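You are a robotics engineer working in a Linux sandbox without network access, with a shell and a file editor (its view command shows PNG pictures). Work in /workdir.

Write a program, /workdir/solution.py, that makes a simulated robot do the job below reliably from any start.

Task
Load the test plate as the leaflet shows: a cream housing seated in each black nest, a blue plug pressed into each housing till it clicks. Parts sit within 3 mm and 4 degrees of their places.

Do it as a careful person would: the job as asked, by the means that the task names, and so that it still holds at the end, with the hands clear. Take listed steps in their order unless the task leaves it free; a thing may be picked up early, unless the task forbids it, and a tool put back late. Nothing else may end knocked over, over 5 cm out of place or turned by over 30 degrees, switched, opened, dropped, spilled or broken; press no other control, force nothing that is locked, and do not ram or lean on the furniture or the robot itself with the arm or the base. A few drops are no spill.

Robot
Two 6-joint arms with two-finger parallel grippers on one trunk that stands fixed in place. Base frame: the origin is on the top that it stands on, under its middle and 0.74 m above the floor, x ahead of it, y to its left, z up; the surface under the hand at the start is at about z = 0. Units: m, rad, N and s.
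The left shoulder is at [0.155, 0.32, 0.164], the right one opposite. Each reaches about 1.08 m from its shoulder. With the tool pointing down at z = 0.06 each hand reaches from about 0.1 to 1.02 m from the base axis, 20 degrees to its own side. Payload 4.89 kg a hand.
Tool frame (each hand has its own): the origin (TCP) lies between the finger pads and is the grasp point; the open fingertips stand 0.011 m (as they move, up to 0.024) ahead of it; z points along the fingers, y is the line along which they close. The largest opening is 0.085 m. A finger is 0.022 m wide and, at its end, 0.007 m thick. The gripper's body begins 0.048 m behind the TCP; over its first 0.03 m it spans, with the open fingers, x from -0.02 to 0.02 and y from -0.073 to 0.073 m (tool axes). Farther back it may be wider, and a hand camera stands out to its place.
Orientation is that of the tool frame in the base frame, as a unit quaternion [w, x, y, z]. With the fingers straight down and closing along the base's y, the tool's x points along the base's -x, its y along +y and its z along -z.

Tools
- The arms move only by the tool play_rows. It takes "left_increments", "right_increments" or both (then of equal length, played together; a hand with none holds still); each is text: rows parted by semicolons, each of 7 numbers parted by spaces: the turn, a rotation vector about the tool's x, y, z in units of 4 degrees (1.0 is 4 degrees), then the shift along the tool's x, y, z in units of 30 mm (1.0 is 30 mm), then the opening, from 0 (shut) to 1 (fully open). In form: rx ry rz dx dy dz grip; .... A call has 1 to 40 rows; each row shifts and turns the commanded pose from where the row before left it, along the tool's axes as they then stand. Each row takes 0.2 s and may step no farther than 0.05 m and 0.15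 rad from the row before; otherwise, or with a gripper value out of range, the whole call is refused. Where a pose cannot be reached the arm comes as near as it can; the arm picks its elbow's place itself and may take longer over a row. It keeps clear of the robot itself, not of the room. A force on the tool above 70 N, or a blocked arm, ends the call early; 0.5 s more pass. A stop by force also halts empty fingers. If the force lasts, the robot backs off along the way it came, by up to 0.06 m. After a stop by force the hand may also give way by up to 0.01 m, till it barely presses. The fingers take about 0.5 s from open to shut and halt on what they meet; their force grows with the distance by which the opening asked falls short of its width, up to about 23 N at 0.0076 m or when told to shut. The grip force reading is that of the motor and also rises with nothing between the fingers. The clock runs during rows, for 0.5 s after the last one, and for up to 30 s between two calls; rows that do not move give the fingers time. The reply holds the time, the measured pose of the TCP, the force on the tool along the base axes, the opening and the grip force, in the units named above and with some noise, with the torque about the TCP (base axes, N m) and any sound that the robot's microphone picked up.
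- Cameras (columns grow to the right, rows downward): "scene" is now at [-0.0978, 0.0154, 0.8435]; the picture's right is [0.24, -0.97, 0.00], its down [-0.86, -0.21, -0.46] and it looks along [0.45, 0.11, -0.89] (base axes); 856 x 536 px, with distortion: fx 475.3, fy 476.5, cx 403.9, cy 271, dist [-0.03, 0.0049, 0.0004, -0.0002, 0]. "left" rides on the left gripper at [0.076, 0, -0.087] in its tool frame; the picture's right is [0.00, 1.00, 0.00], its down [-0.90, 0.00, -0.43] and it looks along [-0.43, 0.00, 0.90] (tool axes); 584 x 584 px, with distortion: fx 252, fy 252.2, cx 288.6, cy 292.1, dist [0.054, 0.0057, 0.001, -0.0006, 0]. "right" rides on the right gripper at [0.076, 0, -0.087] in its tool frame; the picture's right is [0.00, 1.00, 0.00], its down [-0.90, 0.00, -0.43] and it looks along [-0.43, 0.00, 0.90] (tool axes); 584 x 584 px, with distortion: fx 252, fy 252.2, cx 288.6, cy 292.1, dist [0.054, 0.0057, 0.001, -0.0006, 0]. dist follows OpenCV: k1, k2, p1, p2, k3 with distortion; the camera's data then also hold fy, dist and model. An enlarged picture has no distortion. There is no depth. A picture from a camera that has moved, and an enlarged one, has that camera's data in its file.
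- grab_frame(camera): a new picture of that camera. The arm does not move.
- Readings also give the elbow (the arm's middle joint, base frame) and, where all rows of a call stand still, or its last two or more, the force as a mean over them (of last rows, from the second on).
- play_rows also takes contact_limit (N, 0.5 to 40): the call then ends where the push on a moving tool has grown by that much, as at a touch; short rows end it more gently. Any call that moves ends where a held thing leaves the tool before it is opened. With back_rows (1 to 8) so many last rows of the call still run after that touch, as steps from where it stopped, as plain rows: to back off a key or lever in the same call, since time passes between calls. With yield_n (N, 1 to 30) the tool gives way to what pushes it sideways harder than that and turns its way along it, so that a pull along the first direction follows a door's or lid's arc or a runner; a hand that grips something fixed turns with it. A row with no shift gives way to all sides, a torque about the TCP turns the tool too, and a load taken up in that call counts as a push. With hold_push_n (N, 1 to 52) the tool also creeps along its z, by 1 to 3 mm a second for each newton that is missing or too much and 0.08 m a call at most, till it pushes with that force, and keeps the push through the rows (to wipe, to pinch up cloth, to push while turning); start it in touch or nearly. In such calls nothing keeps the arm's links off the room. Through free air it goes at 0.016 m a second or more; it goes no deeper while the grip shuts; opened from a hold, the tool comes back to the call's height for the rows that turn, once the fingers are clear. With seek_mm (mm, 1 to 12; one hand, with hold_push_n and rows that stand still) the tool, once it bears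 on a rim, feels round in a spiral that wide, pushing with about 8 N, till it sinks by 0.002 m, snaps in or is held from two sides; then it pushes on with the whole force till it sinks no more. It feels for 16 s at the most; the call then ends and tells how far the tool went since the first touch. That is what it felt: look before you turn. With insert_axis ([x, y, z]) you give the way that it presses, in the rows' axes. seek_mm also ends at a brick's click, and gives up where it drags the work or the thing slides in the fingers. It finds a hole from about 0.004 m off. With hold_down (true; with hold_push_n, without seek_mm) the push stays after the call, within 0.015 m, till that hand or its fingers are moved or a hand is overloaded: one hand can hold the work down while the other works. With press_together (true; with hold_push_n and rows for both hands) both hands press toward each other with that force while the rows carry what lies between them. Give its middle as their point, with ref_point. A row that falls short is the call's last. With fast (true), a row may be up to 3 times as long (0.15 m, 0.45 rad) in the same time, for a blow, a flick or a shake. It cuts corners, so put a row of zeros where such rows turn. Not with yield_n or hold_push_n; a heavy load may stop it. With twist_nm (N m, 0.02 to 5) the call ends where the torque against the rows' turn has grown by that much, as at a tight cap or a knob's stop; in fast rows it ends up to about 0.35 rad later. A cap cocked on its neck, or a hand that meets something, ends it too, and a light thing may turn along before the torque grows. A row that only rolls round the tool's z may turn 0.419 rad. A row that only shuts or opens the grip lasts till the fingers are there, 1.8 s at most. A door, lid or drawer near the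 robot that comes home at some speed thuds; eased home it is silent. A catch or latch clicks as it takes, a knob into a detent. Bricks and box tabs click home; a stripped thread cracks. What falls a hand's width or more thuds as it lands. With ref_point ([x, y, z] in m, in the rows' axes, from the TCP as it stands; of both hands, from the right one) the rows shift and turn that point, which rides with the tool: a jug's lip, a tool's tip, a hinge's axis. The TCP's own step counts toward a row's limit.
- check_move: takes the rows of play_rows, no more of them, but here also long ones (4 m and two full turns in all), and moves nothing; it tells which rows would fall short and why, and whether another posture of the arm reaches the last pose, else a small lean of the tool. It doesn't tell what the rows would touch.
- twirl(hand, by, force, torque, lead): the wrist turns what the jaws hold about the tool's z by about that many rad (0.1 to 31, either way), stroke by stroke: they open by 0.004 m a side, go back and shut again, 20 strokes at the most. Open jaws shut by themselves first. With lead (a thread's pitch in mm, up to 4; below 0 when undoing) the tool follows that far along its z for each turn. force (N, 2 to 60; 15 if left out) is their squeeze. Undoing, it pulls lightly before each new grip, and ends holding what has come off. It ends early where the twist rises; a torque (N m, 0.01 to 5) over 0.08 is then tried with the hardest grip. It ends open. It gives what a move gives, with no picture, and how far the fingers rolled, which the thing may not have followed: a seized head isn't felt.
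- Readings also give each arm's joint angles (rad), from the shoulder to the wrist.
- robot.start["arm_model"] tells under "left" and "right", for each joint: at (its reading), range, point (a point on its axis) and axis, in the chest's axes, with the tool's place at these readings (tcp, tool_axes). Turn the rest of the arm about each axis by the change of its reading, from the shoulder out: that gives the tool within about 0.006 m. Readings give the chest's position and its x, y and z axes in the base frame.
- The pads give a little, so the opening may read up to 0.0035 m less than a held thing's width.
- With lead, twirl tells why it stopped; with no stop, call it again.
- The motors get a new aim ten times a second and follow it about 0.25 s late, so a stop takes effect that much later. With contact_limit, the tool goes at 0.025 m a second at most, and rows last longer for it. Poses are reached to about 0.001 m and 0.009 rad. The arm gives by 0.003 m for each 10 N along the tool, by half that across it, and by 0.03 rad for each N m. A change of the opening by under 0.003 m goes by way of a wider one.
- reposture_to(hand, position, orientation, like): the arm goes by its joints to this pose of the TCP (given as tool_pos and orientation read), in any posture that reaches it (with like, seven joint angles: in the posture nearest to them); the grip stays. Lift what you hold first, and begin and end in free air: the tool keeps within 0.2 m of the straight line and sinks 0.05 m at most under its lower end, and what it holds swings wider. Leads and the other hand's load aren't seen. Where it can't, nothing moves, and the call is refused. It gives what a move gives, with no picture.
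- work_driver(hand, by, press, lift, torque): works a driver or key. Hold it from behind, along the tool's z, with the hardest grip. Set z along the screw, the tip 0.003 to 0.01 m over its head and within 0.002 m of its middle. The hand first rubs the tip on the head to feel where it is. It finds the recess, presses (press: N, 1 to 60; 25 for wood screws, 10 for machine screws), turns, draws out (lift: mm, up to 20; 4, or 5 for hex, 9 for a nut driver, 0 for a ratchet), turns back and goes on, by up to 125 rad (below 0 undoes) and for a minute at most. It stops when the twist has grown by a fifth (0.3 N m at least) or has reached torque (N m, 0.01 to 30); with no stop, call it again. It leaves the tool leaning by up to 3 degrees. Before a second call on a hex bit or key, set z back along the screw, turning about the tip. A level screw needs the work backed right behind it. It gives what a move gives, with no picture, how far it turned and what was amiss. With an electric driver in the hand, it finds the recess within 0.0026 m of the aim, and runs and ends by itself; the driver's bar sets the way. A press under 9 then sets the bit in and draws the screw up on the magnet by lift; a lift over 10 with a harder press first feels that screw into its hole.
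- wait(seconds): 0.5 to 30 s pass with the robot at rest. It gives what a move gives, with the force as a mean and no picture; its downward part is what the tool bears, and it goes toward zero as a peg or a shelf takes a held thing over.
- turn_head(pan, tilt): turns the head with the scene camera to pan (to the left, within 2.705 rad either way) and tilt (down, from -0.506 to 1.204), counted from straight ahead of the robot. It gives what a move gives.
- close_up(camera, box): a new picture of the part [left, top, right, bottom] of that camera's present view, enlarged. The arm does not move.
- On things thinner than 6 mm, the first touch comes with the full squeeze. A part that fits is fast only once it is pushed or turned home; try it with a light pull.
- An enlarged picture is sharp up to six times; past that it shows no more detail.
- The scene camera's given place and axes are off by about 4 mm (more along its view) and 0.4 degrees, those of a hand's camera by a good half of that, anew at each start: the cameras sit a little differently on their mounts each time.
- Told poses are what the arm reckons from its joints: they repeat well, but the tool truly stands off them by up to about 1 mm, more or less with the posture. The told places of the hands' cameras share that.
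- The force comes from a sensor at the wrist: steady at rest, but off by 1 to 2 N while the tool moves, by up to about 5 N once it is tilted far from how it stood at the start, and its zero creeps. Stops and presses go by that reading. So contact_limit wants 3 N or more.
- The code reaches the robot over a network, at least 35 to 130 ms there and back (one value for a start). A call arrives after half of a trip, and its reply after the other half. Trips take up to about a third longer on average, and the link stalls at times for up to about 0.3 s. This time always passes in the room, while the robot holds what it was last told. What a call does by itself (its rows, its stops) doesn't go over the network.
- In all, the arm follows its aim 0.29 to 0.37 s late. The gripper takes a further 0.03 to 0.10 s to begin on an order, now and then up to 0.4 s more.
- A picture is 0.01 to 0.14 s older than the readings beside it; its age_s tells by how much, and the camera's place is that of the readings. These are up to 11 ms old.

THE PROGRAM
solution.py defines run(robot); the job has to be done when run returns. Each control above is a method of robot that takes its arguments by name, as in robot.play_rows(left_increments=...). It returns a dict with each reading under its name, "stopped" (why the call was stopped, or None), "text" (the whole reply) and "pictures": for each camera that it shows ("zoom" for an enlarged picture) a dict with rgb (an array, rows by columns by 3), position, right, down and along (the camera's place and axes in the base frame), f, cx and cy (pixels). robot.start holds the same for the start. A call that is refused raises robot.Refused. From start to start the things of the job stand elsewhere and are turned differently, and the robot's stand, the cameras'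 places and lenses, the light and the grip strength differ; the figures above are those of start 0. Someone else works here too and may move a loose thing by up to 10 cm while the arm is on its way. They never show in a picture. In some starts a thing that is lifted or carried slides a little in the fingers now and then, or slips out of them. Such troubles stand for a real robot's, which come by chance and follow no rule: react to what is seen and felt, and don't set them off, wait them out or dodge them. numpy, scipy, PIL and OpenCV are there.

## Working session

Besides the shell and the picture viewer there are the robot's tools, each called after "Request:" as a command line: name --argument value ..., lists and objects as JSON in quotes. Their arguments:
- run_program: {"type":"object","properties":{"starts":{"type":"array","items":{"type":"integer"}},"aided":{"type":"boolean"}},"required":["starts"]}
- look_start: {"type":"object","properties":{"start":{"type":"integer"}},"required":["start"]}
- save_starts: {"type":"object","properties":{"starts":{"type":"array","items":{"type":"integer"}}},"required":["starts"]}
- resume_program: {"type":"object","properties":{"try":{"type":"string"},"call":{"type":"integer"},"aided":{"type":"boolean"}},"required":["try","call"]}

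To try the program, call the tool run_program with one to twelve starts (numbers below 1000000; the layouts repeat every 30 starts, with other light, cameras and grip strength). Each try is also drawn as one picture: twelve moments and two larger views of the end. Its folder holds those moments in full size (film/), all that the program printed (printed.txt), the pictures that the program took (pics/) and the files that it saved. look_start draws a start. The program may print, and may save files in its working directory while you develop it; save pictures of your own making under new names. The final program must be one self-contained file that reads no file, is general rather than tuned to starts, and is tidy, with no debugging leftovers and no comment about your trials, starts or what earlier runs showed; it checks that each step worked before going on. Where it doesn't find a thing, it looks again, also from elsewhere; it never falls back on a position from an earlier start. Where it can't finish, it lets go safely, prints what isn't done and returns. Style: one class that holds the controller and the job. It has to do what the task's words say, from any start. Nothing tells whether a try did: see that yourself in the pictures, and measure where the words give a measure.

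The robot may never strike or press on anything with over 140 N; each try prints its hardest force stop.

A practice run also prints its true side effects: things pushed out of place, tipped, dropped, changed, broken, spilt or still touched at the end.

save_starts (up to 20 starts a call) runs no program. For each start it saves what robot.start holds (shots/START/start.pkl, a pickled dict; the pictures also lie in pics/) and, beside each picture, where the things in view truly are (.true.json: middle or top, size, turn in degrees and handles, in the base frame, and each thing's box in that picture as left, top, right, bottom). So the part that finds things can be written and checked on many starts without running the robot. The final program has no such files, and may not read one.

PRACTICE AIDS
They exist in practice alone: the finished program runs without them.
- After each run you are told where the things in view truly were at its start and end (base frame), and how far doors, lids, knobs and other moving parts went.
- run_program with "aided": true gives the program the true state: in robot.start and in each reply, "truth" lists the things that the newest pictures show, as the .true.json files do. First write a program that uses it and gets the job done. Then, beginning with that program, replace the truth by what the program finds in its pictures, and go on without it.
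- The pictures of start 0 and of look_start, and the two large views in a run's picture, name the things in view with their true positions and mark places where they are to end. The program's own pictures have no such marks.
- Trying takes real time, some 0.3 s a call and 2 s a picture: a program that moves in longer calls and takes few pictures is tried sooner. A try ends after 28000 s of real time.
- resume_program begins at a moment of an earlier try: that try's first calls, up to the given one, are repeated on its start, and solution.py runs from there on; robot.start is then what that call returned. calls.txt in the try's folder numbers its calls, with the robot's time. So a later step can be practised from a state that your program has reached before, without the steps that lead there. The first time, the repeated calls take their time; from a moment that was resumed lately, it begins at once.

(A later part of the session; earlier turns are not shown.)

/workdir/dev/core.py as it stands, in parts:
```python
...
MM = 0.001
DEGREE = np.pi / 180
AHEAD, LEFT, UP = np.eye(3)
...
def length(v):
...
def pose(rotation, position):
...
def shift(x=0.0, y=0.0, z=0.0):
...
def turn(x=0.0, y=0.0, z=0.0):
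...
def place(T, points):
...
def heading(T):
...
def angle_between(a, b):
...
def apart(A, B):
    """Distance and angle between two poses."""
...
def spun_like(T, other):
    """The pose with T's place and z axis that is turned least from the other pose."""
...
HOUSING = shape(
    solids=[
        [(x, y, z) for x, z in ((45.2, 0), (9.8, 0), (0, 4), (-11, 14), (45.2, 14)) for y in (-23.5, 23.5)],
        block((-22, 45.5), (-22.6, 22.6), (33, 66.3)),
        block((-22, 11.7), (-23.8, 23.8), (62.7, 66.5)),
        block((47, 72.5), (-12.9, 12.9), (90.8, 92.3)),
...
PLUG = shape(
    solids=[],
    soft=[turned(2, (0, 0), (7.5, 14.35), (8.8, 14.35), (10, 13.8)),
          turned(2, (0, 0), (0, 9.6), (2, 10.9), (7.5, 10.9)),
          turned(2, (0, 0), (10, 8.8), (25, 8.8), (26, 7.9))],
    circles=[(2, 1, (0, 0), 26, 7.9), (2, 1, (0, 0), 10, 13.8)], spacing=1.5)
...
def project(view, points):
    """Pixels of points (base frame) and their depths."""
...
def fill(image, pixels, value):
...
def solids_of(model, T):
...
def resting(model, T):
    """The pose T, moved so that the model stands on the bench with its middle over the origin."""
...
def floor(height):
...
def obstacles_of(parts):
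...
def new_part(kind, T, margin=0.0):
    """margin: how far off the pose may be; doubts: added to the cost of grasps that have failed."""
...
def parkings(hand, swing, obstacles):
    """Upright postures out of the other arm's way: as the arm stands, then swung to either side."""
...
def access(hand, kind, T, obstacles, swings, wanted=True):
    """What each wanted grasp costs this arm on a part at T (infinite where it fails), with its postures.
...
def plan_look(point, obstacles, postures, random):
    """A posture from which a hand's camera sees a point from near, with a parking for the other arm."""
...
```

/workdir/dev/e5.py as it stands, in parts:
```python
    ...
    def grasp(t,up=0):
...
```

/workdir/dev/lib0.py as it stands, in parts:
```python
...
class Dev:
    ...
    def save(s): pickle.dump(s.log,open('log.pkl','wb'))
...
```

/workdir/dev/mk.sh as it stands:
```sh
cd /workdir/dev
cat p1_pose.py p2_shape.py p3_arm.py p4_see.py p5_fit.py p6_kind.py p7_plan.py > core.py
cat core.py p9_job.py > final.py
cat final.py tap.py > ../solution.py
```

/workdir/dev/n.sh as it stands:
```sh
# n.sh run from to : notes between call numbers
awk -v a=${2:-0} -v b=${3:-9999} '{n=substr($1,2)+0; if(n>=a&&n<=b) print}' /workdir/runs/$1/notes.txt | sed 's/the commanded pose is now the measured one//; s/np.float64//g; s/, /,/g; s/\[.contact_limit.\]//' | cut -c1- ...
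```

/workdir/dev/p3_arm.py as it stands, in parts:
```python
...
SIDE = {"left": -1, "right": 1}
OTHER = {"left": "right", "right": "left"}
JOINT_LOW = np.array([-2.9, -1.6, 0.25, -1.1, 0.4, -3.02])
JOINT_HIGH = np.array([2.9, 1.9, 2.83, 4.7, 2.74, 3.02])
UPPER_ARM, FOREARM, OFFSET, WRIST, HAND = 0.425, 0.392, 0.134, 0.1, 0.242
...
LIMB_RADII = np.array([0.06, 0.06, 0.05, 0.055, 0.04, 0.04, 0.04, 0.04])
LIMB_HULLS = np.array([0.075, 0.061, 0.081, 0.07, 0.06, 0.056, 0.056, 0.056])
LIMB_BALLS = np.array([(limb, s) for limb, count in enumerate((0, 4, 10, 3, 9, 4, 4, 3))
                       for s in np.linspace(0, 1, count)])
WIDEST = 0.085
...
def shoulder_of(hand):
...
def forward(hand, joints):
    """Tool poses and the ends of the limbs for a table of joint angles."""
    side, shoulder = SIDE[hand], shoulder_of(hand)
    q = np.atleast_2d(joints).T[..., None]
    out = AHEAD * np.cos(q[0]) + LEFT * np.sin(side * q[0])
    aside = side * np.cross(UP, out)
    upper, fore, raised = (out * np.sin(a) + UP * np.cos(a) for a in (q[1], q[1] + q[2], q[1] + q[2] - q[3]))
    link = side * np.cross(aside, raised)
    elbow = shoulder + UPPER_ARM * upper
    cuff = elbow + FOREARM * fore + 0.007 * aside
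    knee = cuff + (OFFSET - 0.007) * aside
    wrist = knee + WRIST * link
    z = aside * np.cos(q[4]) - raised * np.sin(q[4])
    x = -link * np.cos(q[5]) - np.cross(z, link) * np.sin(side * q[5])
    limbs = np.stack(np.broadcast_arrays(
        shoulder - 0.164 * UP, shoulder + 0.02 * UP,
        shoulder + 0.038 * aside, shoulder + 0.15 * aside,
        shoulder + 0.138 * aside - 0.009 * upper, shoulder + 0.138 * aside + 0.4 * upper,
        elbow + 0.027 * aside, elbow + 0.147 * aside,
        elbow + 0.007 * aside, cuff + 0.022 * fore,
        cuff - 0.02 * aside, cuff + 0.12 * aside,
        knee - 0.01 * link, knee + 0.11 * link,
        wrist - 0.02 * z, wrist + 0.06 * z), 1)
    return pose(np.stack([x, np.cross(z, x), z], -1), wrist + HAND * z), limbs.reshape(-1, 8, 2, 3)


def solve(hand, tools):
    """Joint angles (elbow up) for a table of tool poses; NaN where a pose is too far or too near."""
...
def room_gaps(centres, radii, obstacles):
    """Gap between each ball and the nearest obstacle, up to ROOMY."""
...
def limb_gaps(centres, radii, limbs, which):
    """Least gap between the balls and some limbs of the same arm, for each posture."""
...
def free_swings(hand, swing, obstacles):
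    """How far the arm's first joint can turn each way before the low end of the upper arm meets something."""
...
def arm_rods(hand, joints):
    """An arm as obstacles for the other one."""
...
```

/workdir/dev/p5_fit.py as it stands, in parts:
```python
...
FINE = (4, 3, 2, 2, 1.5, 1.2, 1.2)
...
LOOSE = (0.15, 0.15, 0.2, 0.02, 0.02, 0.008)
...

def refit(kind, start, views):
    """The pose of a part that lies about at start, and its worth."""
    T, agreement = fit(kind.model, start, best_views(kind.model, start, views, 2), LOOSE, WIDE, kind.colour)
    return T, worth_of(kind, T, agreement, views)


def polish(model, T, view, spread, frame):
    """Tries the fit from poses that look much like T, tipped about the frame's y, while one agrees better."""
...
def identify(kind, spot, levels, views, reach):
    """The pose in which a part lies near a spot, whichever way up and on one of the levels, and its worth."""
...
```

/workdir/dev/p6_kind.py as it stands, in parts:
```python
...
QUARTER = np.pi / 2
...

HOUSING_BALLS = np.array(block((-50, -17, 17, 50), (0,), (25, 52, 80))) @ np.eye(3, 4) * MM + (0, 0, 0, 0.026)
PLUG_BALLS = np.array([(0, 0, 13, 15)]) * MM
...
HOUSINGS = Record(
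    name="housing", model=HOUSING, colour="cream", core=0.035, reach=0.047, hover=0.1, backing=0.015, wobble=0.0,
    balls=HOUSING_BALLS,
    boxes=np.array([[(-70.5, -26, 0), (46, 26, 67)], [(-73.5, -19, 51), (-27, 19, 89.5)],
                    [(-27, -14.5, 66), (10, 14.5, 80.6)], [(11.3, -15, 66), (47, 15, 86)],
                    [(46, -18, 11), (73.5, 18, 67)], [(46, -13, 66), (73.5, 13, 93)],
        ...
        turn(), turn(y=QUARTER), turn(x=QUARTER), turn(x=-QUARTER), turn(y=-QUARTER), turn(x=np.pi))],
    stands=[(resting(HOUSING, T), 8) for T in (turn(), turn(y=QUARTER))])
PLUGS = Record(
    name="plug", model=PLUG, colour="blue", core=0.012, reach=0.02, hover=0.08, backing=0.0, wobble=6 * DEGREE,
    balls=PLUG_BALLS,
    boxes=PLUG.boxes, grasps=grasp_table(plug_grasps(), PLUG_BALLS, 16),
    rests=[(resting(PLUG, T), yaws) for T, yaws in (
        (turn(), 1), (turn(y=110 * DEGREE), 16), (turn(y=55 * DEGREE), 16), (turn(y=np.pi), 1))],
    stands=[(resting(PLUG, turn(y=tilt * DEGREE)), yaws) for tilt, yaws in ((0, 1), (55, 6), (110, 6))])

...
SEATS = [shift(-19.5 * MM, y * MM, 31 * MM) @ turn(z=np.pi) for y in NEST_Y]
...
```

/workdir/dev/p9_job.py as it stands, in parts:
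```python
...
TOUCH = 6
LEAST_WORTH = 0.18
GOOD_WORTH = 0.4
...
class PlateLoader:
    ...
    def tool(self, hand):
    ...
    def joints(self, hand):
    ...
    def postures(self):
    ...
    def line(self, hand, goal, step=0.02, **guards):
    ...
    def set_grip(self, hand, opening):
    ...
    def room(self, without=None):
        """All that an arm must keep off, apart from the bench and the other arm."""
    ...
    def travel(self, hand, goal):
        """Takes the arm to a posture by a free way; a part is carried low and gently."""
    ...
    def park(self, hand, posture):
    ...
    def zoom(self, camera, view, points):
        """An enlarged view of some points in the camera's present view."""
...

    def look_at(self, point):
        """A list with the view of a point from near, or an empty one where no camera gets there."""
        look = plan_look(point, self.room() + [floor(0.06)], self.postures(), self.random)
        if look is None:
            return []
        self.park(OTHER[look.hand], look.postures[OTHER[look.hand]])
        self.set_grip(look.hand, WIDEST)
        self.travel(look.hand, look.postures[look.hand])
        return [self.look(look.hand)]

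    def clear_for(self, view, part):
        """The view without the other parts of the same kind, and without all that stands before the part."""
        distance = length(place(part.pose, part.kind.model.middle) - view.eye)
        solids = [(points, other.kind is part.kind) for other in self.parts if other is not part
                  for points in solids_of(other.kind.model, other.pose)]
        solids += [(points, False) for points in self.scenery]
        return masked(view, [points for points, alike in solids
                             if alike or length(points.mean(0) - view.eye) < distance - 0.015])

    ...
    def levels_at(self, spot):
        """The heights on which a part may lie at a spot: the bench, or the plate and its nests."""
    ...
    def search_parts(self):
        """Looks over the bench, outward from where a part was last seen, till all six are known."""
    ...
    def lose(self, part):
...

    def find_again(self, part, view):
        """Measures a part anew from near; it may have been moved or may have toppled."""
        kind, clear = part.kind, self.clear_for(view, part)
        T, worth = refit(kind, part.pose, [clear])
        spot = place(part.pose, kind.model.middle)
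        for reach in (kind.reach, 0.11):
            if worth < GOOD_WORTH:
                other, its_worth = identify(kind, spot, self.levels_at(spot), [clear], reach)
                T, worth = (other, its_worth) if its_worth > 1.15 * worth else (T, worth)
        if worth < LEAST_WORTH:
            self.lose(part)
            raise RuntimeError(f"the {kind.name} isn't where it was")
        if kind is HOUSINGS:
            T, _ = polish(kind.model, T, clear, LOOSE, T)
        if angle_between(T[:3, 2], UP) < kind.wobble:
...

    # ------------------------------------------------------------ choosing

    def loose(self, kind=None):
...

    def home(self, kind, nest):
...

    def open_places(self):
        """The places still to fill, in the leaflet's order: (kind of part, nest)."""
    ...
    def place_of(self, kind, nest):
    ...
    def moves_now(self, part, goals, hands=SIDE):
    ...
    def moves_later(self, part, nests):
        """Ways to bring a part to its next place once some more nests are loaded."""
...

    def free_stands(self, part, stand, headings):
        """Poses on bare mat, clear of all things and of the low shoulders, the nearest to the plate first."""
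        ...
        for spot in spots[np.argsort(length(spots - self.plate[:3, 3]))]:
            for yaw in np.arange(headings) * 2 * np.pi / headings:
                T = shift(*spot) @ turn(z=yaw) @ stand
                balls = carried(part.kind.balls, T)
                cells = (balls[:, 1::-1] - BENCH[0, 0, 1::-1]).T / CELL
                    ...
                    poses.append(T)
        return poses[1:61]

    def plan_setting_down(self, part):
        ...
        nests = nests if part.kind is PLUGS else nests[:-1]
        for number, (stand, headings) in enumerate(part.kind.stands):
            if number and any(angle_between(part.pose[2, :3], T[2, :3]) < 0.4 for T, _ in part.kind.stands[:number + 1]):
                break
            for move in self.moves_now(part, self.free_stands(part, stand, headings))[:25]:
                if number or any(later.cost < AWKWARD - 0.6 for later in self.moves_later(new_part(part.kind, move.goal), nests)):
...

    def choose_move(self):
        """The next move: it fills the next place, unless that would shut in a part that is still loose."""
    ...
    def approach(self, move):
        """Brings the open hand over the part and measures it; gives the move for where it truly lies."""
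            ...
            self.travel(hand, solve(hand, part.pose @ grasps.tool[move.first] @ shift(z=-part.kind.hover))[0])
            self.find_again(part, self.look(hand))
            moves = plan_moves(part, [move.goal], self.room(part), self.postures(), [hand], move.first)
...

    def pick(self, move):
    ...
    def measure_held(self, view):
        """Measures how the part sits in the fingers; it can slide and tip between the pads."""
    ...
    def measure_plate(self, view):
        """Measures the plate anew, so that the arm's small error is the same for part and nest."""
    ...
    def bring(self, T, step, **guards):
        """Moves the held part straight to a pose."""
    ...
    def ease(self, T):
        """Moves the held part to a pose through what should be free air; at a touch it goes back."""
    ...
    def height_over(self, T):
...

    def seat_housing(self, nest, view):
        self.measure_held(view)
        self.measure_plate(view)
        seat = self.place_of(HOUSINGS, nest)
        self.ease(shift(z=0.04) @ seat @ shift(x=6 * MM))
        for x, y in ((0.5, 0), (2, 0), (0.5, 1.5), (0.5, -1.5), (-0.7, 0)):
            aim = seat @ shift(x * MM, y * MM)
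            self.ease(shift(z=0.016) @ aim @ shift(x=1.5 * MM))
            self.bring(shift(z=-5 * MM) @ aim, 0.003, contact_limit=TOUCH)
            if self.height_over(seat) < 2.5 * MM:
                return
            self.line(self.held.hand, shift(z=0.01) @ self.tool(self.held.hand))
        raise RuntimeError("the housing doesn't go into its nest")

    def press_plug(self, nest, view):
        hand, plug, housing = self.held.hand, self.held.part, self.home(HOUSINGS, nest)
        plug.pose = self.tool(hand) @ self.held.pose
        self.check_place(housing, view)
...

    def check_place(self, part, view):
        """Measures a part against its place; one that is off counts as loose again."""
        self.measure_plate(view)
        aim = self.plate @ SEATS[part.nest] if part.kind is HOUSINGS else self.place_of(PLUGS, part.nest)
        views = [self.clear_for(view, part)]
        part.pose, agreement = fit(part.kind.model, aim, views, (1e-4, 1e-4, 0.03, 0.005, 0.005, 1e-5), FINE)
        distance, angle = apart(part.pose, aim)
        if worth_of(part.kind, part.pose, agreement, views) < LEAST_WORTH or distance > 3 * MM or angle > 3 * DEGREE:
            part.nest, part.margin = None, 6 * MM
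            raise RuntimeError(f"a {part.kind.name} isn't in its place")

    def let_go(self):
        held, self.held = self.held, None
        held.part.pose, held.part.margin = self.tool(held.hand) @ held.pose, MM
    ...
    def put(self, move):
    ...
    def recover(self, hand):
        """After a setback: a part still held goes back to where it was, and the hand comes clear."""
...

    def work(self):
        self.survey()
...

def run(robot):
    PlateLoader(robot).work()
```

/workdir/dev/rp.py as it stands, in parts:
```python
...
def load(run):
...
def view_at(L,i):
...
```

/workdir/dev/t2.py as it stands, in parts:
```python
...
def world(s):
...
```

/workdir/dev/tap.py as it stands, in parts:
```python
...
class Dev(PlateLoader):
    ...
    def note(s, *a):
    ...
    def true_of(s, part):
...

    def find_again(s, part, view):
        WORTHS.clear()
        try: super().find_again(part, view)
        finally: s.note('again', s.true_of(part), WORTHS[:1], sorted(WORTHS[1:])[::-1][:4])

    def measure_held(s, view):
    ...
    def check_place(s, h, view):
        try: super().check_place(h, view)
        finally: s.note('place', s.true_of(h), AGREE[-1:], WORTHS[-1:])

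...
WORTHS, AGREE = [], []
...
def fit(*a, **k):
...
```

View /tmp/a.png

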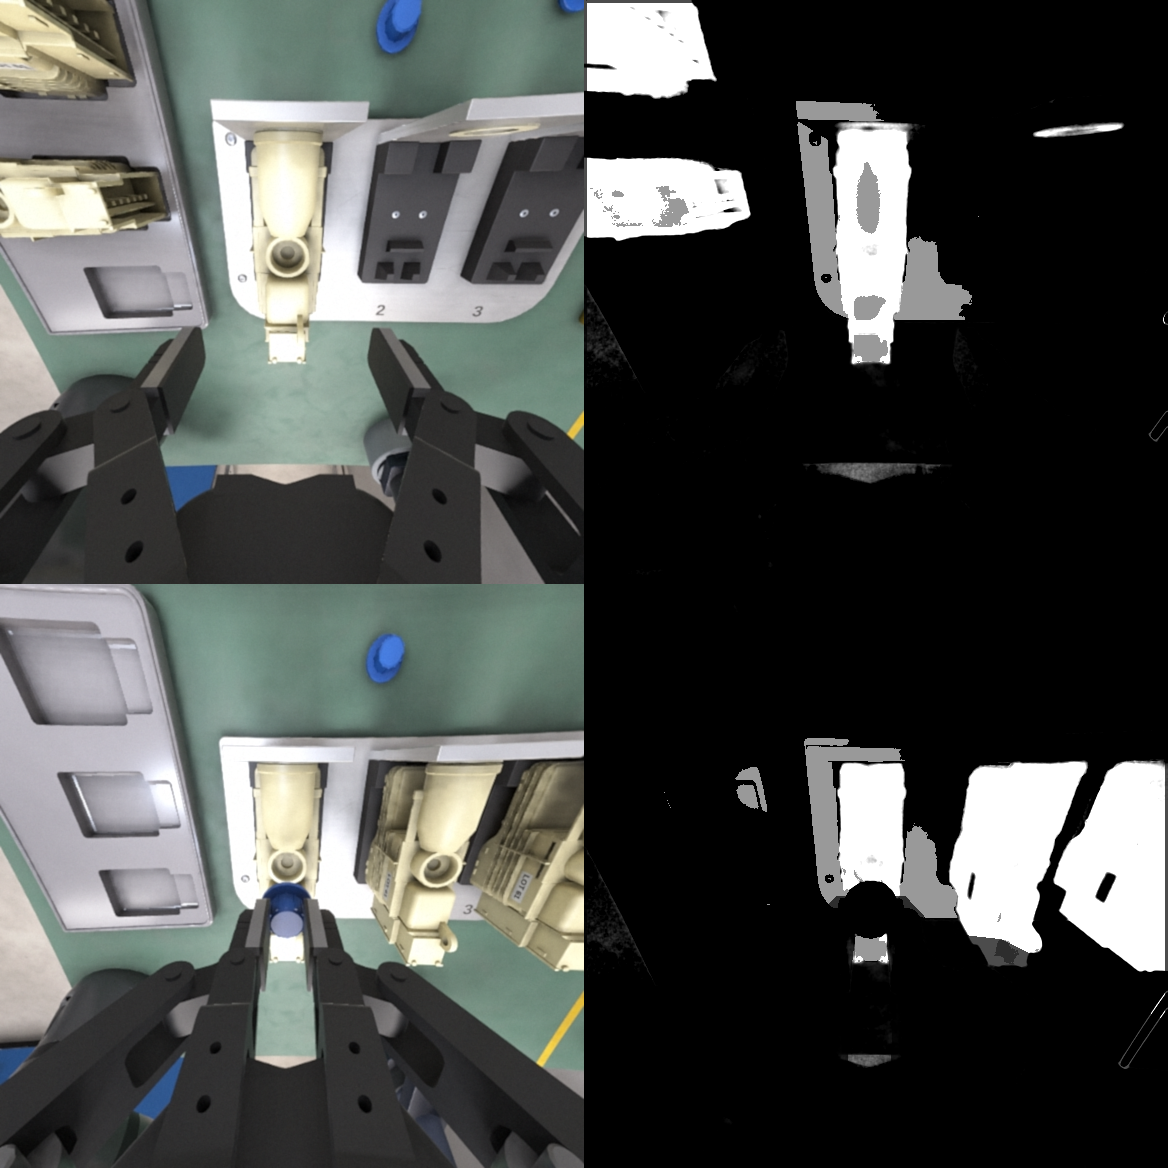

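```bash
cd /workdir/dev && sh n.sh 020_start35 100 400 200; cat /tmp/dry1.txt
```

```text
[101 t250] PLAY the plug has slipped out [341.5,401.7,194.8] [0.1,0.0,-0.2]
[101 t250]   stop left [2.1,-13.9,-1.1] [0.1,0.0,-0.2] ['heard: thud'] []
[101 t250] RECOVER RuntimeError: the plug has slipped out
[107 t257] found plug[333.2,354.2,30.8] y-0.1 t3.0 | err[0.2,0.2,5.8] y-83.0 t180
[107 t257] MOVE left plug [333.0,353.6] > 1 [339.4,415.6] cost 0.76 lean 3 g117 0.9s
[111 t266] again plug[333.2,353.6,33.3] y-0.0 t0.0 | err[0.2,-0.4,8.3] y-83.0 t180 [0.29] [0.28,0.28,0.27,0.27]
[114 t274]   grip 0.0205
[114 t274] RECOVER RuntimeError: the plug isn't held as it should be
[116 t279] MOVE right plug [333.2,353.6] > 1 [339.4,415.6] cost 0.86 lean 11 g118 1.0s
[121 t292] again plug[331.0,350.6,36.3] y-0.0 t0.0 | err[-1.0,-3.4,11.3] y-83.0 t180 [0.48] []
[124 t299]   grip 0.0
[124 t299] RECOVER RuntimeError: the plug isn't held as it should be
[126 t302] MOVE right plug [204.3,369.4] > 1 [339.4,415.6] cost 0.85 lean 11 g116 0.9s
[131 t311] again plug[202.6,365.7,16.4] y0.1 t0.0 | err[-1.4,-3.3,3.4] y55.0 t0 [0.6] []
[134 t319]   grip 0.0175
[138 t327] plate [353.4,415.1] -0.08 [0.62]
[138 t327] place housing[333.2,416.4,83.2] y-179.9 t0.0 | err[-1.8,0.4,0.2] y-180.0 t0 [0.6] [0.41]
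[139 t327] held plug[342.3,417.0,166.6] y-179.3 t1.1 | err[-0.7,-0.0,-1.4] y-34.0 t1 0.89 moved [-1.8,0.1,4.7] [-0.4  0.6  0.1]
[142 t335]   ran left [0.8,-0.4,6.7] [1.2,-2.7,10.9] ['heard: snap'] 
[146 t340] plate [353.5,415.2] -0.14 [0.7]
[146 t340] place plug[337.4,416.6,116.5] y-179.9 t0.0 | err[-2.6,-0.4,0.5] y-34.0 t0 [0.57] [0.5]
[146 t340] MOVE right plug [331.0,350.6] > 2 [339.4,304.7] cost 0.97 lean 11 g340 0.8s
[149 t346] again plug[331.7,346.8,13.1] y-46.5 t179.7 | err[0.7,-7.2,-11.9] y-88.0 t180 [0.15] [0.3,0.3,0.3,0.3]
[149 t346] RECOVER RuntimeError: the plug can't be taken as planned
[151 t351] NO MOVE
0 Rh(104,216)>0:0/0.5 Lh(489,418)>1:7/0.4 Rh(307,367)>2:0/0.3 Rp(361,-152)>0:0/0.3 Lp(158,-5)>1:0/0.4 Lp(103,20)>2:22/1.1 354 18
1 Rh(179,219)>0:0/0.3 Rh(218,420)>1:15/1.0 Lh(412,411)>2:0/0.3 Lp(187,-180)>0:0/0.3 Lp(138,-71)>1:0/0.3 Lp(544,-173)>2:0/0.3 281 17
2 Lh(127,666)>0:6/0.4 Lh(284,797)>1:0/0.3 Lh(381,798)>2:0/0.3 Lp(530,290)>0:0/0.3 Lp(456,344)>1:0/0.4 Rp(218,363)>2:11/0.9 271 15
3 Rh(162,237)>0:0/0.4 Lh(364,364)>1:0/0.4 Lh(461,368)>2:0/0.2 Lp(422,-217)>0:2/0.3 Rp(497,-21)>1:0/0.4 Rp(482,97)>2:0/0.4 294 18
```

```bash
cd /workdir/dev && python3 - <<'EOF'
from rp import *
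from PIL import Image
L=load('020_start35')
ims=[]
for i in (107,111,121,149):
    v=view_at(L,i)
    c=project(v,np.array([[.332,.354,.025]]))[0][0].astype(int)
    c=np.clip(c,70,514)
    ims.append(cv2.resize(v.rgb[c[1]-70:c[1]+70,c[0]-70:c[0]+70],None,fx=3,fy=3,interpolation=cv2.INTER_CUBIC))
Image.fromarray(np.hstack(ims)).save('/tmp/a.png')
EOF
```

```text
(no output)
```

View /tmp/a.png

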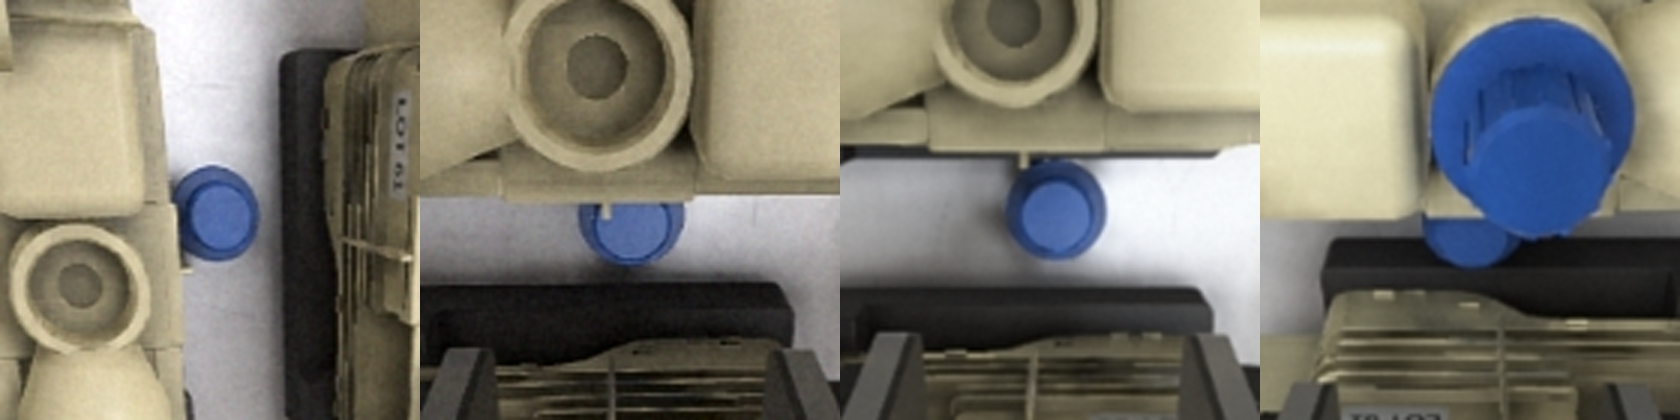

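```bash
cd /workdir/dev && python3 - <<'EOF'
s=open('p9_job.py').read()

old=s[s.index("    def find_again(self, part, view):"):s.index("    # ------------------------------------------------------------ choosing")]
new='''    def locate(self, part, view, reaches, enough):
        """The part's pose in a view and its worth: as it was thought to lie, else any way up within the reaches."""
        kind, clear = part.kind, self.clear_for(view, part)
        T, worth = refit(kind, part.pose, [clear])
        spot = place(part.pose, kind.model.middle)
        for reach in reaches:
            if worth < enough:
                other, its_worth = identify(kind, spot, self.levels_at(spot), [clear], reach)
                T, worth = (other, its_worth) if its_worth > 1.15 * worth else (T, worth)
        if worth < LEAST_WORTH:
            self.lose(part)
            raise RuntimeError(f"the {kind.name} isn't where it was")
        return spun_like(T, part.pose) if kind is PLUGS else T

    def find_again(self, part, camera):
        """Measures a part anew from near; it may have been moved or may have toppled."""
        view = self.look(camera)
        part.pose = self.locate(part, view, (part.kind.reach, 0.11), GOOD_WORTH)
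        if part.kind is HOUSINGS:
            part.pose, _ = polish(HOUSING, part.pose, self.clear_for(view, part), LOOSE, part.pose)
        else:
            close = self.zoom(camera, view, place(part.pose, 2 * PLUG.points - PLUG.middle))
            part.pose = self.locate(part, close, (0.008,), 0.7)
            if angle_between(part.pose[:3, 2], UP) < 4 * DEGREE:
                part.pose = spun_like(shift(*part.pose[:3, 3]), part.pose)
        part.margin = MM

    def look_over(self, parts):
        """Measures from near the parts that are only roughly known. False if there was none."""
        rough = [part for part in parts if part.margin > MM]
        for part in rough:
            part.margin = MM
            camera = self.face(place(part.pose, part.kind.model.middle))
            if camera:
                self.find_again(part, camera)
        return bool(rough)

'''
s=s.replace(old,new)

old=s[s.index("    def look_at(self, point):"):s.index("    def clear_for(self, view, part):")]
new='''    def face(self, point):
        """Brings a hand's camera near a point. Gives that hand, or None where no camera gets there."""
        look = plan_look(point, self.room() + [floor(0.06)], self.postures(), self.random)
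        if look is None:
            return None
        self.park(OTHER[look.hand], look.postures[OTHER[look.hand]])
        self.set_grip(look.hand, WIDEST)
        self.travel(look.hand, look.postures[look.hand])
        return look.hand

    def look_at(self, point):
        """A list with the view of a point from near, or an empty one."""
        camera = self.face(point)
        return [self.look(camera)] if camera else []

'''
s=s.replace(old,new)
s=s.replace("self.find_again(part, self.look(hand))","self.find_again(part, hand)")

old=s[s.index("    def seat_housing(self, nest, view):"):s.index("    def press_plug(self, nest, view):")]
new='''    def seat_housing(self, nest, view):
        hand = self.held.hand
        self.measure_held(view)
        self.measure_plate(view)
        seat = self.place_of(HOUSINGS, nest)
        self.ease(shift(z=0.04) @ seat @ shift(x=6 * MM))
        for x, y in ((0.5, 0), (0.5, 0), (2, 0), (0.5, 1.5), (0.5, -1.5), (-0.7, 0)):
            aim = seat @ shift(x * MM, y * MM)
            self.ease(shift(z=0.016) @ aim @ shift(x=1.5 * MM))
            self.bring(shift(z=-5 * MM) @ aim, 0.003, contact_limit=TOUCH)
            if self.height_over(seat) < 2.5 * MM:
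                return
            self.line(hand, shift(z=0.01) @ self.tool(hand))
            self.measure_held(self.look(hand))
        raise RuntimeError("the housing doesn't go into its nest")

'''
s=s.replace(old,new)

old=s[s.index("    def check_place(self, part, view):"):s.index("    def let_go(self):")]
new='''    def check_place(self, part, view):
        """Measures a part against its place; one that is off counts as loose again."""
        self.measure_plate(view)
        aim = self.plate @ SEATS[part.nest] if part.kind is HOUSINGS else self.place_of(PLUGS, part.nest)
        view = self.clear_for(view, part)
        part.pose, agreement = fit(part.kind.model, aim, [view], (1e-4, 1e-4, 0.03, 0.005, 0.005, 1e-5), FINE)
        distance, angle = apart(part.pose, aim)
        if (agreement < 0.33 or coloured_share(part.kind, part.pose, view) < 0.7
                or distance > part.kind.leeway or angle > 4 * DEGREE):
            part.nest, part.margin = None, 6 * MM
            raise RuntimeError(f"a {part.kind.name} isn't in its place")

'''
s=s.replace(old,new)

old=s[s.index("    def work(self):"):s.index("def run(robot):")]
new='''    def next_move(self):
        """The next move, or None where there is none even after a close look at the loose parts."""
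        while True:
            self.search_parts()
            move = self.choose_move()
            if move or not self.look_over(self.loose()):
                return move

    def load(self):
        """Fills the places one by one; after a setback it tries again, rather with another grasp."""
        for _ in range(30):
            move = None
            try:
                move = self.next_move() if self.open_places() else None
                if move is None:
                    return
                move = self.approach(move)
                self.pick(move)
                self.put(move)
            except (RuntimeError, self.robot.Refused) as setback:
                print("setback:", setback)
                if move:
                    doubt = 0.4 * self.random.random(len(move.part.kind.grasps.cost))
                    doubt[move.first] += 0.4
                    move.part.doubts[move.hand] += doubt
                    self.recover(move.hand)

    def stand_clear(self):
        """Sets down what is still held, right where it is, and raises both arms."""
        if self.held:
            self.line(self.held.hand, shift(z=-0.3) @ self.tool(self.held.hand), 0.005, contact_limit=4)
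            self.let_go()
        for hand in SIDE:
            self.park(hand, parkings(hand, self.joints(hand)[0], self.room())[0])

    def work(self):
        for stages in ((self.survey, self.load), (self.stand_clear,)):
            try:
                for stage in stages:
                    stage()
            except (RuntimeError, ValueError, self.robot.Refused) as trouble:
                print("can't go on:", trouble)
        for kind, nest in self.open_places():
            print(f"not done: no {kind.name} in nest {nest + 1}")


'''
s=s.replace(old,new)
open('p9_job.py','w').write(s)

s=open('p5_fit.py').read()
s=s.replace('''def refit(kind, start, views):''','''def coloured_share(kind, T, view):
    """How much of what the view shows of a part at T has the part's colour."""
    inside = np.zeros_like(view.clear)
    for points in solids_of(kind.model, T):
        fill(inside, project(view, points)[0], 1)
    inside *= view.clear
    return (inside * view.colours[kind.colour]).sum() / max(inside.sum(), 1)


def refit(kind, start, views):''')
open('p5_fit.py','w').write(s)

s=open('p6_kind.py').read()
s=s.replace("backing=0.015, wobble=0.0,","backing=0.015, leeway=4.5 * MM,").replace("backing=0.0, wobble=6 * DEGREE,","backing=0.0, leeway=6 * MM,")
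s=s.replace("((0, 1), (55, 6), (110, 6))])","((0, 1), (55, 6), (110, 6), (135, 6))])")
open('p6_kind.py','w').write(s)

s=open('tap.py').read()
s=s.replace("finally: s.note('place', s.true_of(h), AGREE[-1:], WORTHS[-1:])","finally: s.note('place', s.true_of(h), AGREE[-1:], round(float(coloured_share(h.kind, h.pose, s.clear_for(view, h))), 2))")
s=s.replace('''    def find_again(s, part, view):
        WORTHS.clear()
        try: super().find_again(part, view)
        finally: s.note('again', s.true_of(part), WORTHS[:1], sorted(WORTHS[1:])[::-1][:4])
''','''    def locate(s, *a):
        WORTHS.clear()
        try: return super().locate(*a)
        finally: s.worths.append((WORTHS[:1], sorted(WORTHS[1:])[::-1][:3]))

    def find_again(s, part, view):
        s.worths = []
        try: super().find_again(part, view)
        finally: s.note('again', s.true_of(part), *s.worths)
''')
open('tap.py','w').write(s)
EOF
sh mk.sh; cat /tmp/dry1.txt
```

```text
0 Rh(104,216)>0:0/0.5 Lh(489,418)>1:7/0.4 Rh(307,367)>2:0/0.3 Rp(361,-152)>0:0/0.3 Lp(158,-5)>1:0/0.4 Lp(103,20)>2:22/1.1 354 18
1 Rh(179,219)>0:0/0.3 Rh(218,420)>1:15/1.0 Lh(412,411)>2:0/0.3 Lp(187,-180)>0:0/0.3 Lp(138,-71)>1:0/0.3 Lp(544,-173)>2:0/0.3 281 17
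2 Lh(127,666)>0:6/0.4 Lh(284,797)>1:0/0.3 Lh(381,798)>2:0/0.3 Lp(530,290)>0:0/0.3 Lp(456,344)>1:0/0.4 Rp(218,363)>2:11/0.9 271 15
3 Rh(162,237)>0:0/0.4 Lh(364,364)>1:0/0.4 Lh(461,368)>2:0/0.2 Lp(422,-217)>0:2/0.3 Rp(497,-21)>1:0/0.4 Rp(482,97)>2:0/0.4 294 18
4 Lh(44,686)>(560, 100):6/0.5 Lh(229,657)>0:15/0.8 Lh(326,648)>1:0/0.6 Lh(560,100)>2:0/0.3 Lp(492,170)>0:11/0.9 Rp(396,245)>1:11/0.6 Rp(133,260)>2:0/0.7 366 23
5 Lh(226,683)>0:0/0.4 Lh(322,692)>1:0/0.4 Lh(419,701)>2:0/0.2 Lp(513,161)>0:0/0.3 Lp(301,103)>1:0/0.4 Rp(204,369)>2:0/0.7 289 17
6 Lh(221,727)>0:0/0.2 Lh(415,729)>1:0/0.3 NONE 95 7
7 Rh(135,212)>0:0/0.4 Rh(284,426)>1:0/0.4 Lh(380,432)>2:0/0.3 Lp(401,-128)>0:0/0.3 Lp(190,-93)>1:0/0.3 Lp(162,62)>2:0/0.4 278 21
8 Rh(186,279)>0:5/0.4 Rh(335,417)>1:0/0.4 Lh(432,417)>2:0/0.3 Lp(310,-130)>0:0/0.3 Lp(141,84)>1:0/0.3 Lp(480,125)>2:0/0.4 269 19
```

```bash
cd /workdir/dev && cat > t6.py <<'EOF'
import sys; a=sys.argv; sys.argv=a[:1]
exec(open('t2.py').read().split("if __name__")[0])
J=world(int(a[1]))
for h in SIDE: J.line(h,shift(z=.4-J.tool(h)[2,3])@J.tool(h))
for p in J.parts: print(p.kind.name,(p.pose[:3,3]*1000).round(),round(heading(p.pose)/DEGREE))
print('joints',J.postures())
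part=[p for p in J.parts if p.kind is HOUSINGS][0]
for margin in (0.006,0.001):
  for p in J.parts: p.margin=margin
  for hand in SIDE:
    room=J.room(part); own=obstacles_of([part])
    before=free_swings(hand,J.joints(hand)[0],room+own)
    o=OTHER[hand]
    for parking in parkings(o,J.joints(o)[0],room+own):
        take=access(hand,HOUSINGS,part.pose,room+arm_rods(o,parking),before)
        ok=np.flatnonzero(np.isfinite(take.cost))
        print(hand,np.round(before,2),parking[0].round(2),[(int(g),round(take.cost[g],1),round(angle_between((part.pose@HOUSINGS.grasps.tool[g])[:3,2],-UP)/DEGREE),round(angle_between(HOUSINGS.grasps.tool[g][:3,2],-UP)/DEGREE),(HOUSINGS.grasps.tool[g][:3,3]*1000).round().tolist()) for g in ok])
st=J.free_stands(part,HOUSINGS.stands[0][0],8)
print([(int(T[0,3]*1000),int(T[1,3]*1000),round(heading(T)/DEGREE)) for T in st])
for m in J.moves_now(part,st)[:25]:
    print(m.hand,(m.goal[:2,3]*1000).round(),round(heading(m.goal)/DEGREE),round(m.cost,2),[round(l.cost,2) for l in J.moves_later(new_part(HOUSINGS,m.goal),[0,1])])
EOF
python3 t6.py 6 2>&1 | sed 's/np.float64//g'
```

```text
plug [145. 258.   0.] 0
plug [441. 337.   2.] 0
plug [489. 234.   0.] 0
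housing [175. 552.  -0.] -36
housing [221. 727.   8.] -89
housing [415. 729.   8.] -89
joints {'left': array([-1.54394901,  0.02965759,  1.4050381 ,  1.43469569,  1.57079633,
       -1.54394901]), 'right': array([0.68840255, 0.10970271, 1.31889342, 1.42859613, 1.57079633,
       0.68840255])}
left [-1.68  2.9 ] 0.69 []
left [-1.68  2.9 ] -0.5 []
right [-0.54  2.9 ] -1.54 []
right [-0.54  2.9 ] -0.8 []
right [-0.54  2.9 ] 0.6 [(20, (1.2), 49, 60, [41.0, 0.0, 58.0]), (22, (1.2), 49, 60, [41.0, -0.0, 58.0])]
left [-1.72  2.9 ] 0.69 []
left [-1.72  2.9 ] -0.5 []
right [-0.54  2.9 ] -1.54 []
right [-0.54  2.9 ] -0.8 []
right [-0.54  2.9 ] 0.6 [(20, (1.2), 49, 60, [41.0, 0.0, 58.0]), (22, (1.2), 49, 60, [41.0, -0.0, 58.0])]
[(540, 180, 45), (540, 180, -135), (520, 160, 0), (520, 160, 180), (600, 200, 0), (600, 200, 180), (600, 180, 90), (600, 180, 135), (600, 180, -90), (600, 180, -45), (620, 200, 45), (620, 200, -135), (580, 120, 0), (580, 120, 180), (120, 120, 0), (120, 120, 180), (100, 720, 90), (100, 720, -90), (680, 180, 90), (680, 180, -90), (80, 720, 135), (80, 720, -45), (60, 720, 45), (60, 720, -135), (40, 120, 0), (40, 120, 180), (40, 720, 0), (40, 720, 180), (600, 780, 0), (600, 780, 180), (20, 720, 90), (20, 720, -90), (80, 800, 0), (80, 800, 180), (20, 760, 135), (20, 760, -45)]
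```

```bash
cd /workdir/dev && cat > t7.py <<'EOF'
import sys; a=sys.argv; sys.argv=a[:1]
exec(open('t2.py').read().split("if __name__")[0])
J=world(int(a[1]))
part=[p for p in J.parts if p.kind is HOUSINGS][0]
def comps(hand,joints,balls,obstacles):
    tools,limbs=forward(hand,joints)
    limb, share = LIMB_BALLS[:, 0].astype(int), LIMB_BALLS[:, 1:]
    held = balls[None, :, :3] @ tools[:, :3, :3].transpose(0, 2, 1) + tools[:, None, :3, 3]; radii=balls[:,3]
    arm = limbs[:, limb, 0] * (1 - share) + limbs[:, limb, 1] * share
    ag=room_gaps(arm, LIMB_HULLS[limb], obstacles)[0]
    return dict(hand=room_gaps(held, radii, obstacles).min(),arm=ag.min(),l=limb[ag.argmin()]/1000,**{f'self{k}':limb_gaps(held, radii, limbs, [k])[0]-.025 for k in (0,1,2,4)},
      wr=limb_gaps(arm[:, limb > 4], LIMB_RADII[limb[limb > 4]], limbs, [0, 1, 2])[0] - 0.036, ax=length(limbs[0, 7, 0, :2] - shoulder_of(hand)[:2]) - OFFSET - 0.01)
G=HOUSINGS.grasps
room=J.room(part)+[floor(0)]
for g in range(len(G.cost)):
    T=part.pose@G.tool[g]; lean=angle_between(T[:3,2],-UP)/DEGREE
    q=solve('left',T)[0]
    if lean>63 or np.isnan(q).any() or G.width[g]>0.06 or G.cost[g]>0.6: continue
    out=[]
    for TT,b in ((T,G.shut[g]),(T@shift(z=-.1),G.open[g]),(shift(z=.055)@T,G.loaded[g])):
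        q1=solve('left',TT)[0]
        if np.isnan(q1).any(): out.append('nan');continue
        c=comps('left',q1,b,room); bad={k:int(round(v*1000)) for k,v in c.items() if v<0.002 or (k=='l' and c['arm']<0.002)}
        lim=np.flatnonzero((q1<JOINT_LOW)|(q1>JOINT_HIGH)); out.append((bad,lim.tolist()))
    print(g,round(lean),(G.tool[g][:3,3]*1000).round().astype(int).tolist(),q.round(1).tolist(),*out)
EOF
python3 t7.py 6 2>&1 | sed 's/np.float64//g; s/[ '"'"']//g' | awk 'length<170' | head -40
```

```text
011[6,0,55][-2.0,-1.0,2.8,1.6,1.5,-2.6]({l:1,self1:-51,self2:-44,wr:-9},[])({l:1,self1:-33,self2:-26},[])({l:1,self1:-56,self2:-46},[])
111[-8,0,55][-2.0,-1.0,2.8,1.6,1.5,-2.7]({l:1,self1:-48,self2:-42,wr:-10},[])({l:1,self1:-26,self2:-17},[])({l:1,self1:-62,self2:-50},[])
211[20,0,55][-1.9,-1.1,2.8,1.6,1.5,-2.6]({l:1,self1:-51,self2:-43,wr:-9},[])({l:1,self1:-38,self2:-33},[])({l:1,self1:-48,self2:-40},[])
411[6,0,55][-2.0,-1.0,2.8,1.6,1.5,0.5]({l:1,self1:-63,self2:-45,wr:-9},[])({l:1,self1:-33,self2:-26},[])({l:1,self1:-56,self2:-46},[])
511[-8,0,55][-2.0,-1.0,2.8,1.6,1.5,0.5]({l:1,self1:-65,self2:-49,wr:-10},[])({l:1,self1:-26,self2:-17},[])({l:1,self1:-62,self2:-50},[])
611[20,0,55][-1.9,-1.1,2.8,1.6,1.5,0.6]({l:1,self1:-57,self2:-39,wr:-9},[])({l:1,self1:-38,self2:-33},[])({l:1,self1:-48,self2:-40},[])
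84[-5,0,55][-1.7,-1.1,2.8,1.8,1.6,-2.3]({l:1,self1:-21,self2:-17,wr:-29},[2])({l:1,self1:-17},[])({l:1,self1:-19,self2:-14},[])
94[9,0,65][-1.6,-1.1,2.8,1.8,1.6,-2.3]({l:1,self1:-16,self2:-12,wr:-16},[])({l:1,self1:-13},[])({l:1,self1:-17,self2:-4},[])
104[-9,0,67][-1.8,-1.1,2.8,1.8,1.6,-2.4]({l:1,self1:-22,self2:-18,wr:-19},[])({l:1,self1:-13},[])({l:1,self1:-23,self2:-19},[])
124[-5,0,55][-1.7,-1.1,2.8,1.8,1.6,0.8]({l:1,self1:-32,self2:-23,wr:-29},[2])({l:1,self1:-17},[])({l:1,self1:-26,self2:-14},[])
134[9,0,65][-1.6,-1.1,2.8,1.8,1.6,0.9]({l:1,self1:-27,self2:-17,wr:-16},[])({l:1,self1:-13},[])({l:1,self1:-17,self2:-4},[])
144[-9,0,67][-1.8,-1.1,2.8,1.8,1.6,0.8]({l:1,self1:-37,self2:-27,wr:-19},[])({l:1,self1:-13},[])({l:1,self1:-23,self2:-19},[])
1619[-6,0,65][-1.3,-0.9,2.9,2.1,1.9,-2.0]({wr:-33},[2])({arm:-13,l:3},[])({arm:-16,l:3},[])
1719[36,0,63][-1.0,-0.7,2.8,2.1,1.9,-1.7]({l:1,wr:-8},[])({arm:-3,l:3},[])({arm:0,l:3},[])
1819[-6,0,65][-1.3,-0.9,2.9,2.1,1.9,1.2]({wr:-33},[2])({arm:-13,l:3},[])({arm:-16,l:3},[])
1919[36,0,63][-1.0,-0.7,2.8,2.1,1.9,1.5]({l:1,wr:-8},[])({arm:-3,l:3},[])({arm:0,l:3},[])
2049[41,0,58][-0.5,-0.2,2.7,2.1,2.3,-1.0]({l:1,self4:-24},[])({l:1,self4:-2},[])({l:1,self4:-21},[])
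2149[47,0,46][-0.5,-0.1,2.7,2.1,2.3,-0.9]({l:1,self4:-24},[])({l:1,self4:-1},[])({l:1,self4:-20},[])
2249[41,0,58][-0.5,-0.2,2.7,2.1,2.3,2.2]({l:1,self4:-2},[])({l:1},[])({l:1,self4:1},[])
2349[47,0,46][-0.5,-0.1,2.7,2.1,2.3,2.2]({l:1,self4:-1},[])({l:1},[])({l:1},[])
10841[24,0,63][-2.2,-0.6,2.7,1.4,1.4,-2.9]({l:1,self1:-57,self2:-47},[])({l:1,self1:-32,self2:-27},[])({l:1,self1:-73,self2:-65},[])
11041[24,0,63][-2.2,-0.6,2.7,1.4,1.4,0.2]({l:1,self1:-62,self2:-46},[])({l:1,self1:-32,self2:-27},[])({l:1,self1:-73,self2:-65},[])
11141[30,0,51][-2.2,-0.6,2.7,1.4,1.4,0.2]({l:1,self1:-70,self2:-51,wr:-3},[])({l:1,self1:-32,self2:-29},[])({l:1,self1:-73,self2:-58},[])
11326[17,0,55][-2.2,-0.9,2.8,1.5,1.4,-2.8]({l:1,self1:-62,self2:-53,wr:-7},[])({l:1,self1:-38,self2:-34},[])({l:1,self1:-71,self2:-55},[])
11426[3,0,65][-2.2,-0.8,2.7,1.5,1.4,-2.9]({l:1,self1:-54,self2:-46},[])({l:1,self1:-28,self2:-23},[])({l:1,self1:-73,self2:-55},[])
11526[-15,0,67][-2.2,-0.7,2.7,1.5,1.4,-2.9]({l:1,self1:-43,self2:-36},[])({l:1,self1:-13,self2:-8},[])({l:1,self1:-73,self2:-55},[])
11726[17,0,55][-2.2,-0.9,2.8,1.5,1.4,0.3]({l:1,self1:-69,self2:-49,wr:-7},[])({l:1,self1:-38,self2:-34},[])({l:1,self1:-71,self2:-55},[])
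11826[3,0,65][-2.2,-0.8,2.7,1.5,1.4,0.3]({l:1,self1:-66,self2:-47},[])({l:1,self1:-28,self2:-23},[])({l:1,self1:-73,self2:-55},[])
11926[-15,0,67][-2.2,-0.7,2.7,1.5,1.4,0.3]({l:1,self1:-62,self2:-45},[])({l:1,self1:-13,self2:-8},[])({l:1,self1:-73,self2:-55},[])
13311[6,0,61][-2.0,-1.0,2.8,1.6,1.5,-2.6]({l:1,self1:-51,self2:-44,wr:-4},[])({l:1,self1:-29,self2:-25},[])({l:1,self1:-56,self2:-47},[])
13411[6,0,61][-2.0,-1.0,2.8,1.6,1.5,0.5]({l:1,self1:-62,self2:-44,wr:-4},[])({l:1,self1:-29,self2:-25},[])({l:1,self1:-56,self2:-47},[])
```

```bash
cd /workdir/dev && pkill -f t2.py; python3 - <<'EOF'
s=open('p3_arm.py').read()
s=s.replace("elbow + 0.007 * aside, cuff + 0.022 * fore,\n","elbow + 0.007 * aside, cuff,\n")
s=s.replace('''LIMB_BALLS = np.array([(limb, s) for limb, count in enumerate((0, 4, 10, 3, 9, 4, 4, 3))
                       for s in np.linspace(0, 1, count)])''','''# Where the balls of each limb's hull sit along it; the forearm's hull juts out past the wrist.
LIMB_BALLS = np.array([(limb, s) for limb, count in enumerate((0, 4, 10, 3, 10, 4, 4, 3))
                       for s in np.linspace(0, 1.06 if limb == 4 else 1, count)])''')
open('p3_arm.py','w').write(s)

s=open('p6_kind.py').read()
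s=s.replace('''HOUSING_BALLS = np.array(block''','''def lying(model, headings, *tilts):
    """The model on the bench at each of some tilts (degrees about its y), turned to so many headings."""
    return [turn(z=k * 2 * np.pi / headings) @ resting(model, turn(y=tilt * DEGREE))
            for tilt in tilts for k in range(headings)]


HOUSING_BALLS = np.array(block''')
s=s.replace("stands=[(resting(HOUSING, T), 8) for T in (turn(), turn(y=QUARTER))])","stands=[lying(HOUSING, 8, 0, -10.5), lying(HOUSING, 8, 90)])")
s=s.replace("stands=[(resting(PLUG, turn(y=tilt * DEGREE)), yaws) for tilt, yaws in ((0, 1), (55, 6), (110, 6), (135, 6))])","stands=[lying(PLUG, 1, 0), lying(PLUG, 6, 55), lying(PLUG, 6, 110), lying(PLUG, 6, 135)])")
open('p6_kind.py','w').write(s)

s=open('p9_job.py').read()
s=s.replace("def free_stands(self, part, stand, headings):","def free_stands(self, part, stands):")
s=s.replace('''            for yaw in np.arange(headings) * 2 * np.pi / headings:
                T = shift(*spot) @ turn(z=yaw) @ stand
''','''            for T in shift(*spot) @ stands:
''')
s=s.replace("return poses[1:61]","return poses[1:101]")
s=s.replace('''        for number, (stand, headings) in enumerate(part.kind.stands):
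            if number and any(angle_between(part.pose[2, :3], T[2, :3]) < 0.4 for T, _ in part.kind.stands[:number + 1]):
                break
            for move in self.moves_now(part, self.free_stands(part, stand, headings))[:25]:''','''        as_good = False
        for number, stands in enumerate(part.kind.stands):
            as_good |= angle_between(part.pose[2, :3], stands[0][2, :3]) < 0.4
            if number and as_good:
                break
            for move in self.moves_now(part, self.free_stands(part, stands))[:25]:''')
open('p9_job.py','w').write(s)
EOF
sh mk.sh; OMP_NUM_THREADS=1 python3 t2.py 6 11 > /tmp/d1.txt 2>&1 & cd /workdir/dev; sleep 2; OMP_NUM_THREADS=1 python3 t2.py 13 14 17; wait; cat /tmp/d1.txt
```

```text
13 Rh(137,278)>0:4/1.3 Lh(482,341)>1:0/0.3 Lh(389,366)>2:0/0.2 Lp(163,-122)>0:0/0.3 Lp(148,-195)>1:0/0.3 Lp(489,-88)>2:0/0.2 297 18
14 Lh(188,650)>(480, 180):0/0.6 Lh(92,661)>0:15/0.8 Lh(408,432)>1:0/1.9 Lh(480,180)>2:0/0.2 Lp(417,320)>0:22/1.0 Lp(447,53)>1:0/0.5 Rp(79,198)>2:0/0.7 318 24
17 Lh(163,633)>0:6/0.5 Rp(212,419)>(180, 140):11/0.8 Lh(348,714)>1:0/0.5 Lh(444,722)>2:0/0.2 Lp(180,140)>0:0/0.4 Rp(99,246)>1:11/1.0 Lp(454,393)>2:22/1.0 419 25
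6 Rh(175,552)>(50, 120):49/3.3 Lh(50,120)>0:10/0.7 Lh(221,727)>1:0/0.3 Lh(415,729)>2:0/0.2 Lp(489,234)>0:0/0.3 Lp(441,337)>1:16/0.8 Rp(145,258)>2:0/0.5 373 21
11 Lh(166,596)>0:15/1.7 Lh(342,727)>1:0/0.4 Lh(439,729)>2:0/0.2 Lp(200,135)>0:0/0.4 Rp(169,287)>1:11/0.8 Rp(43,304)>2:22/1.4 338 19
```

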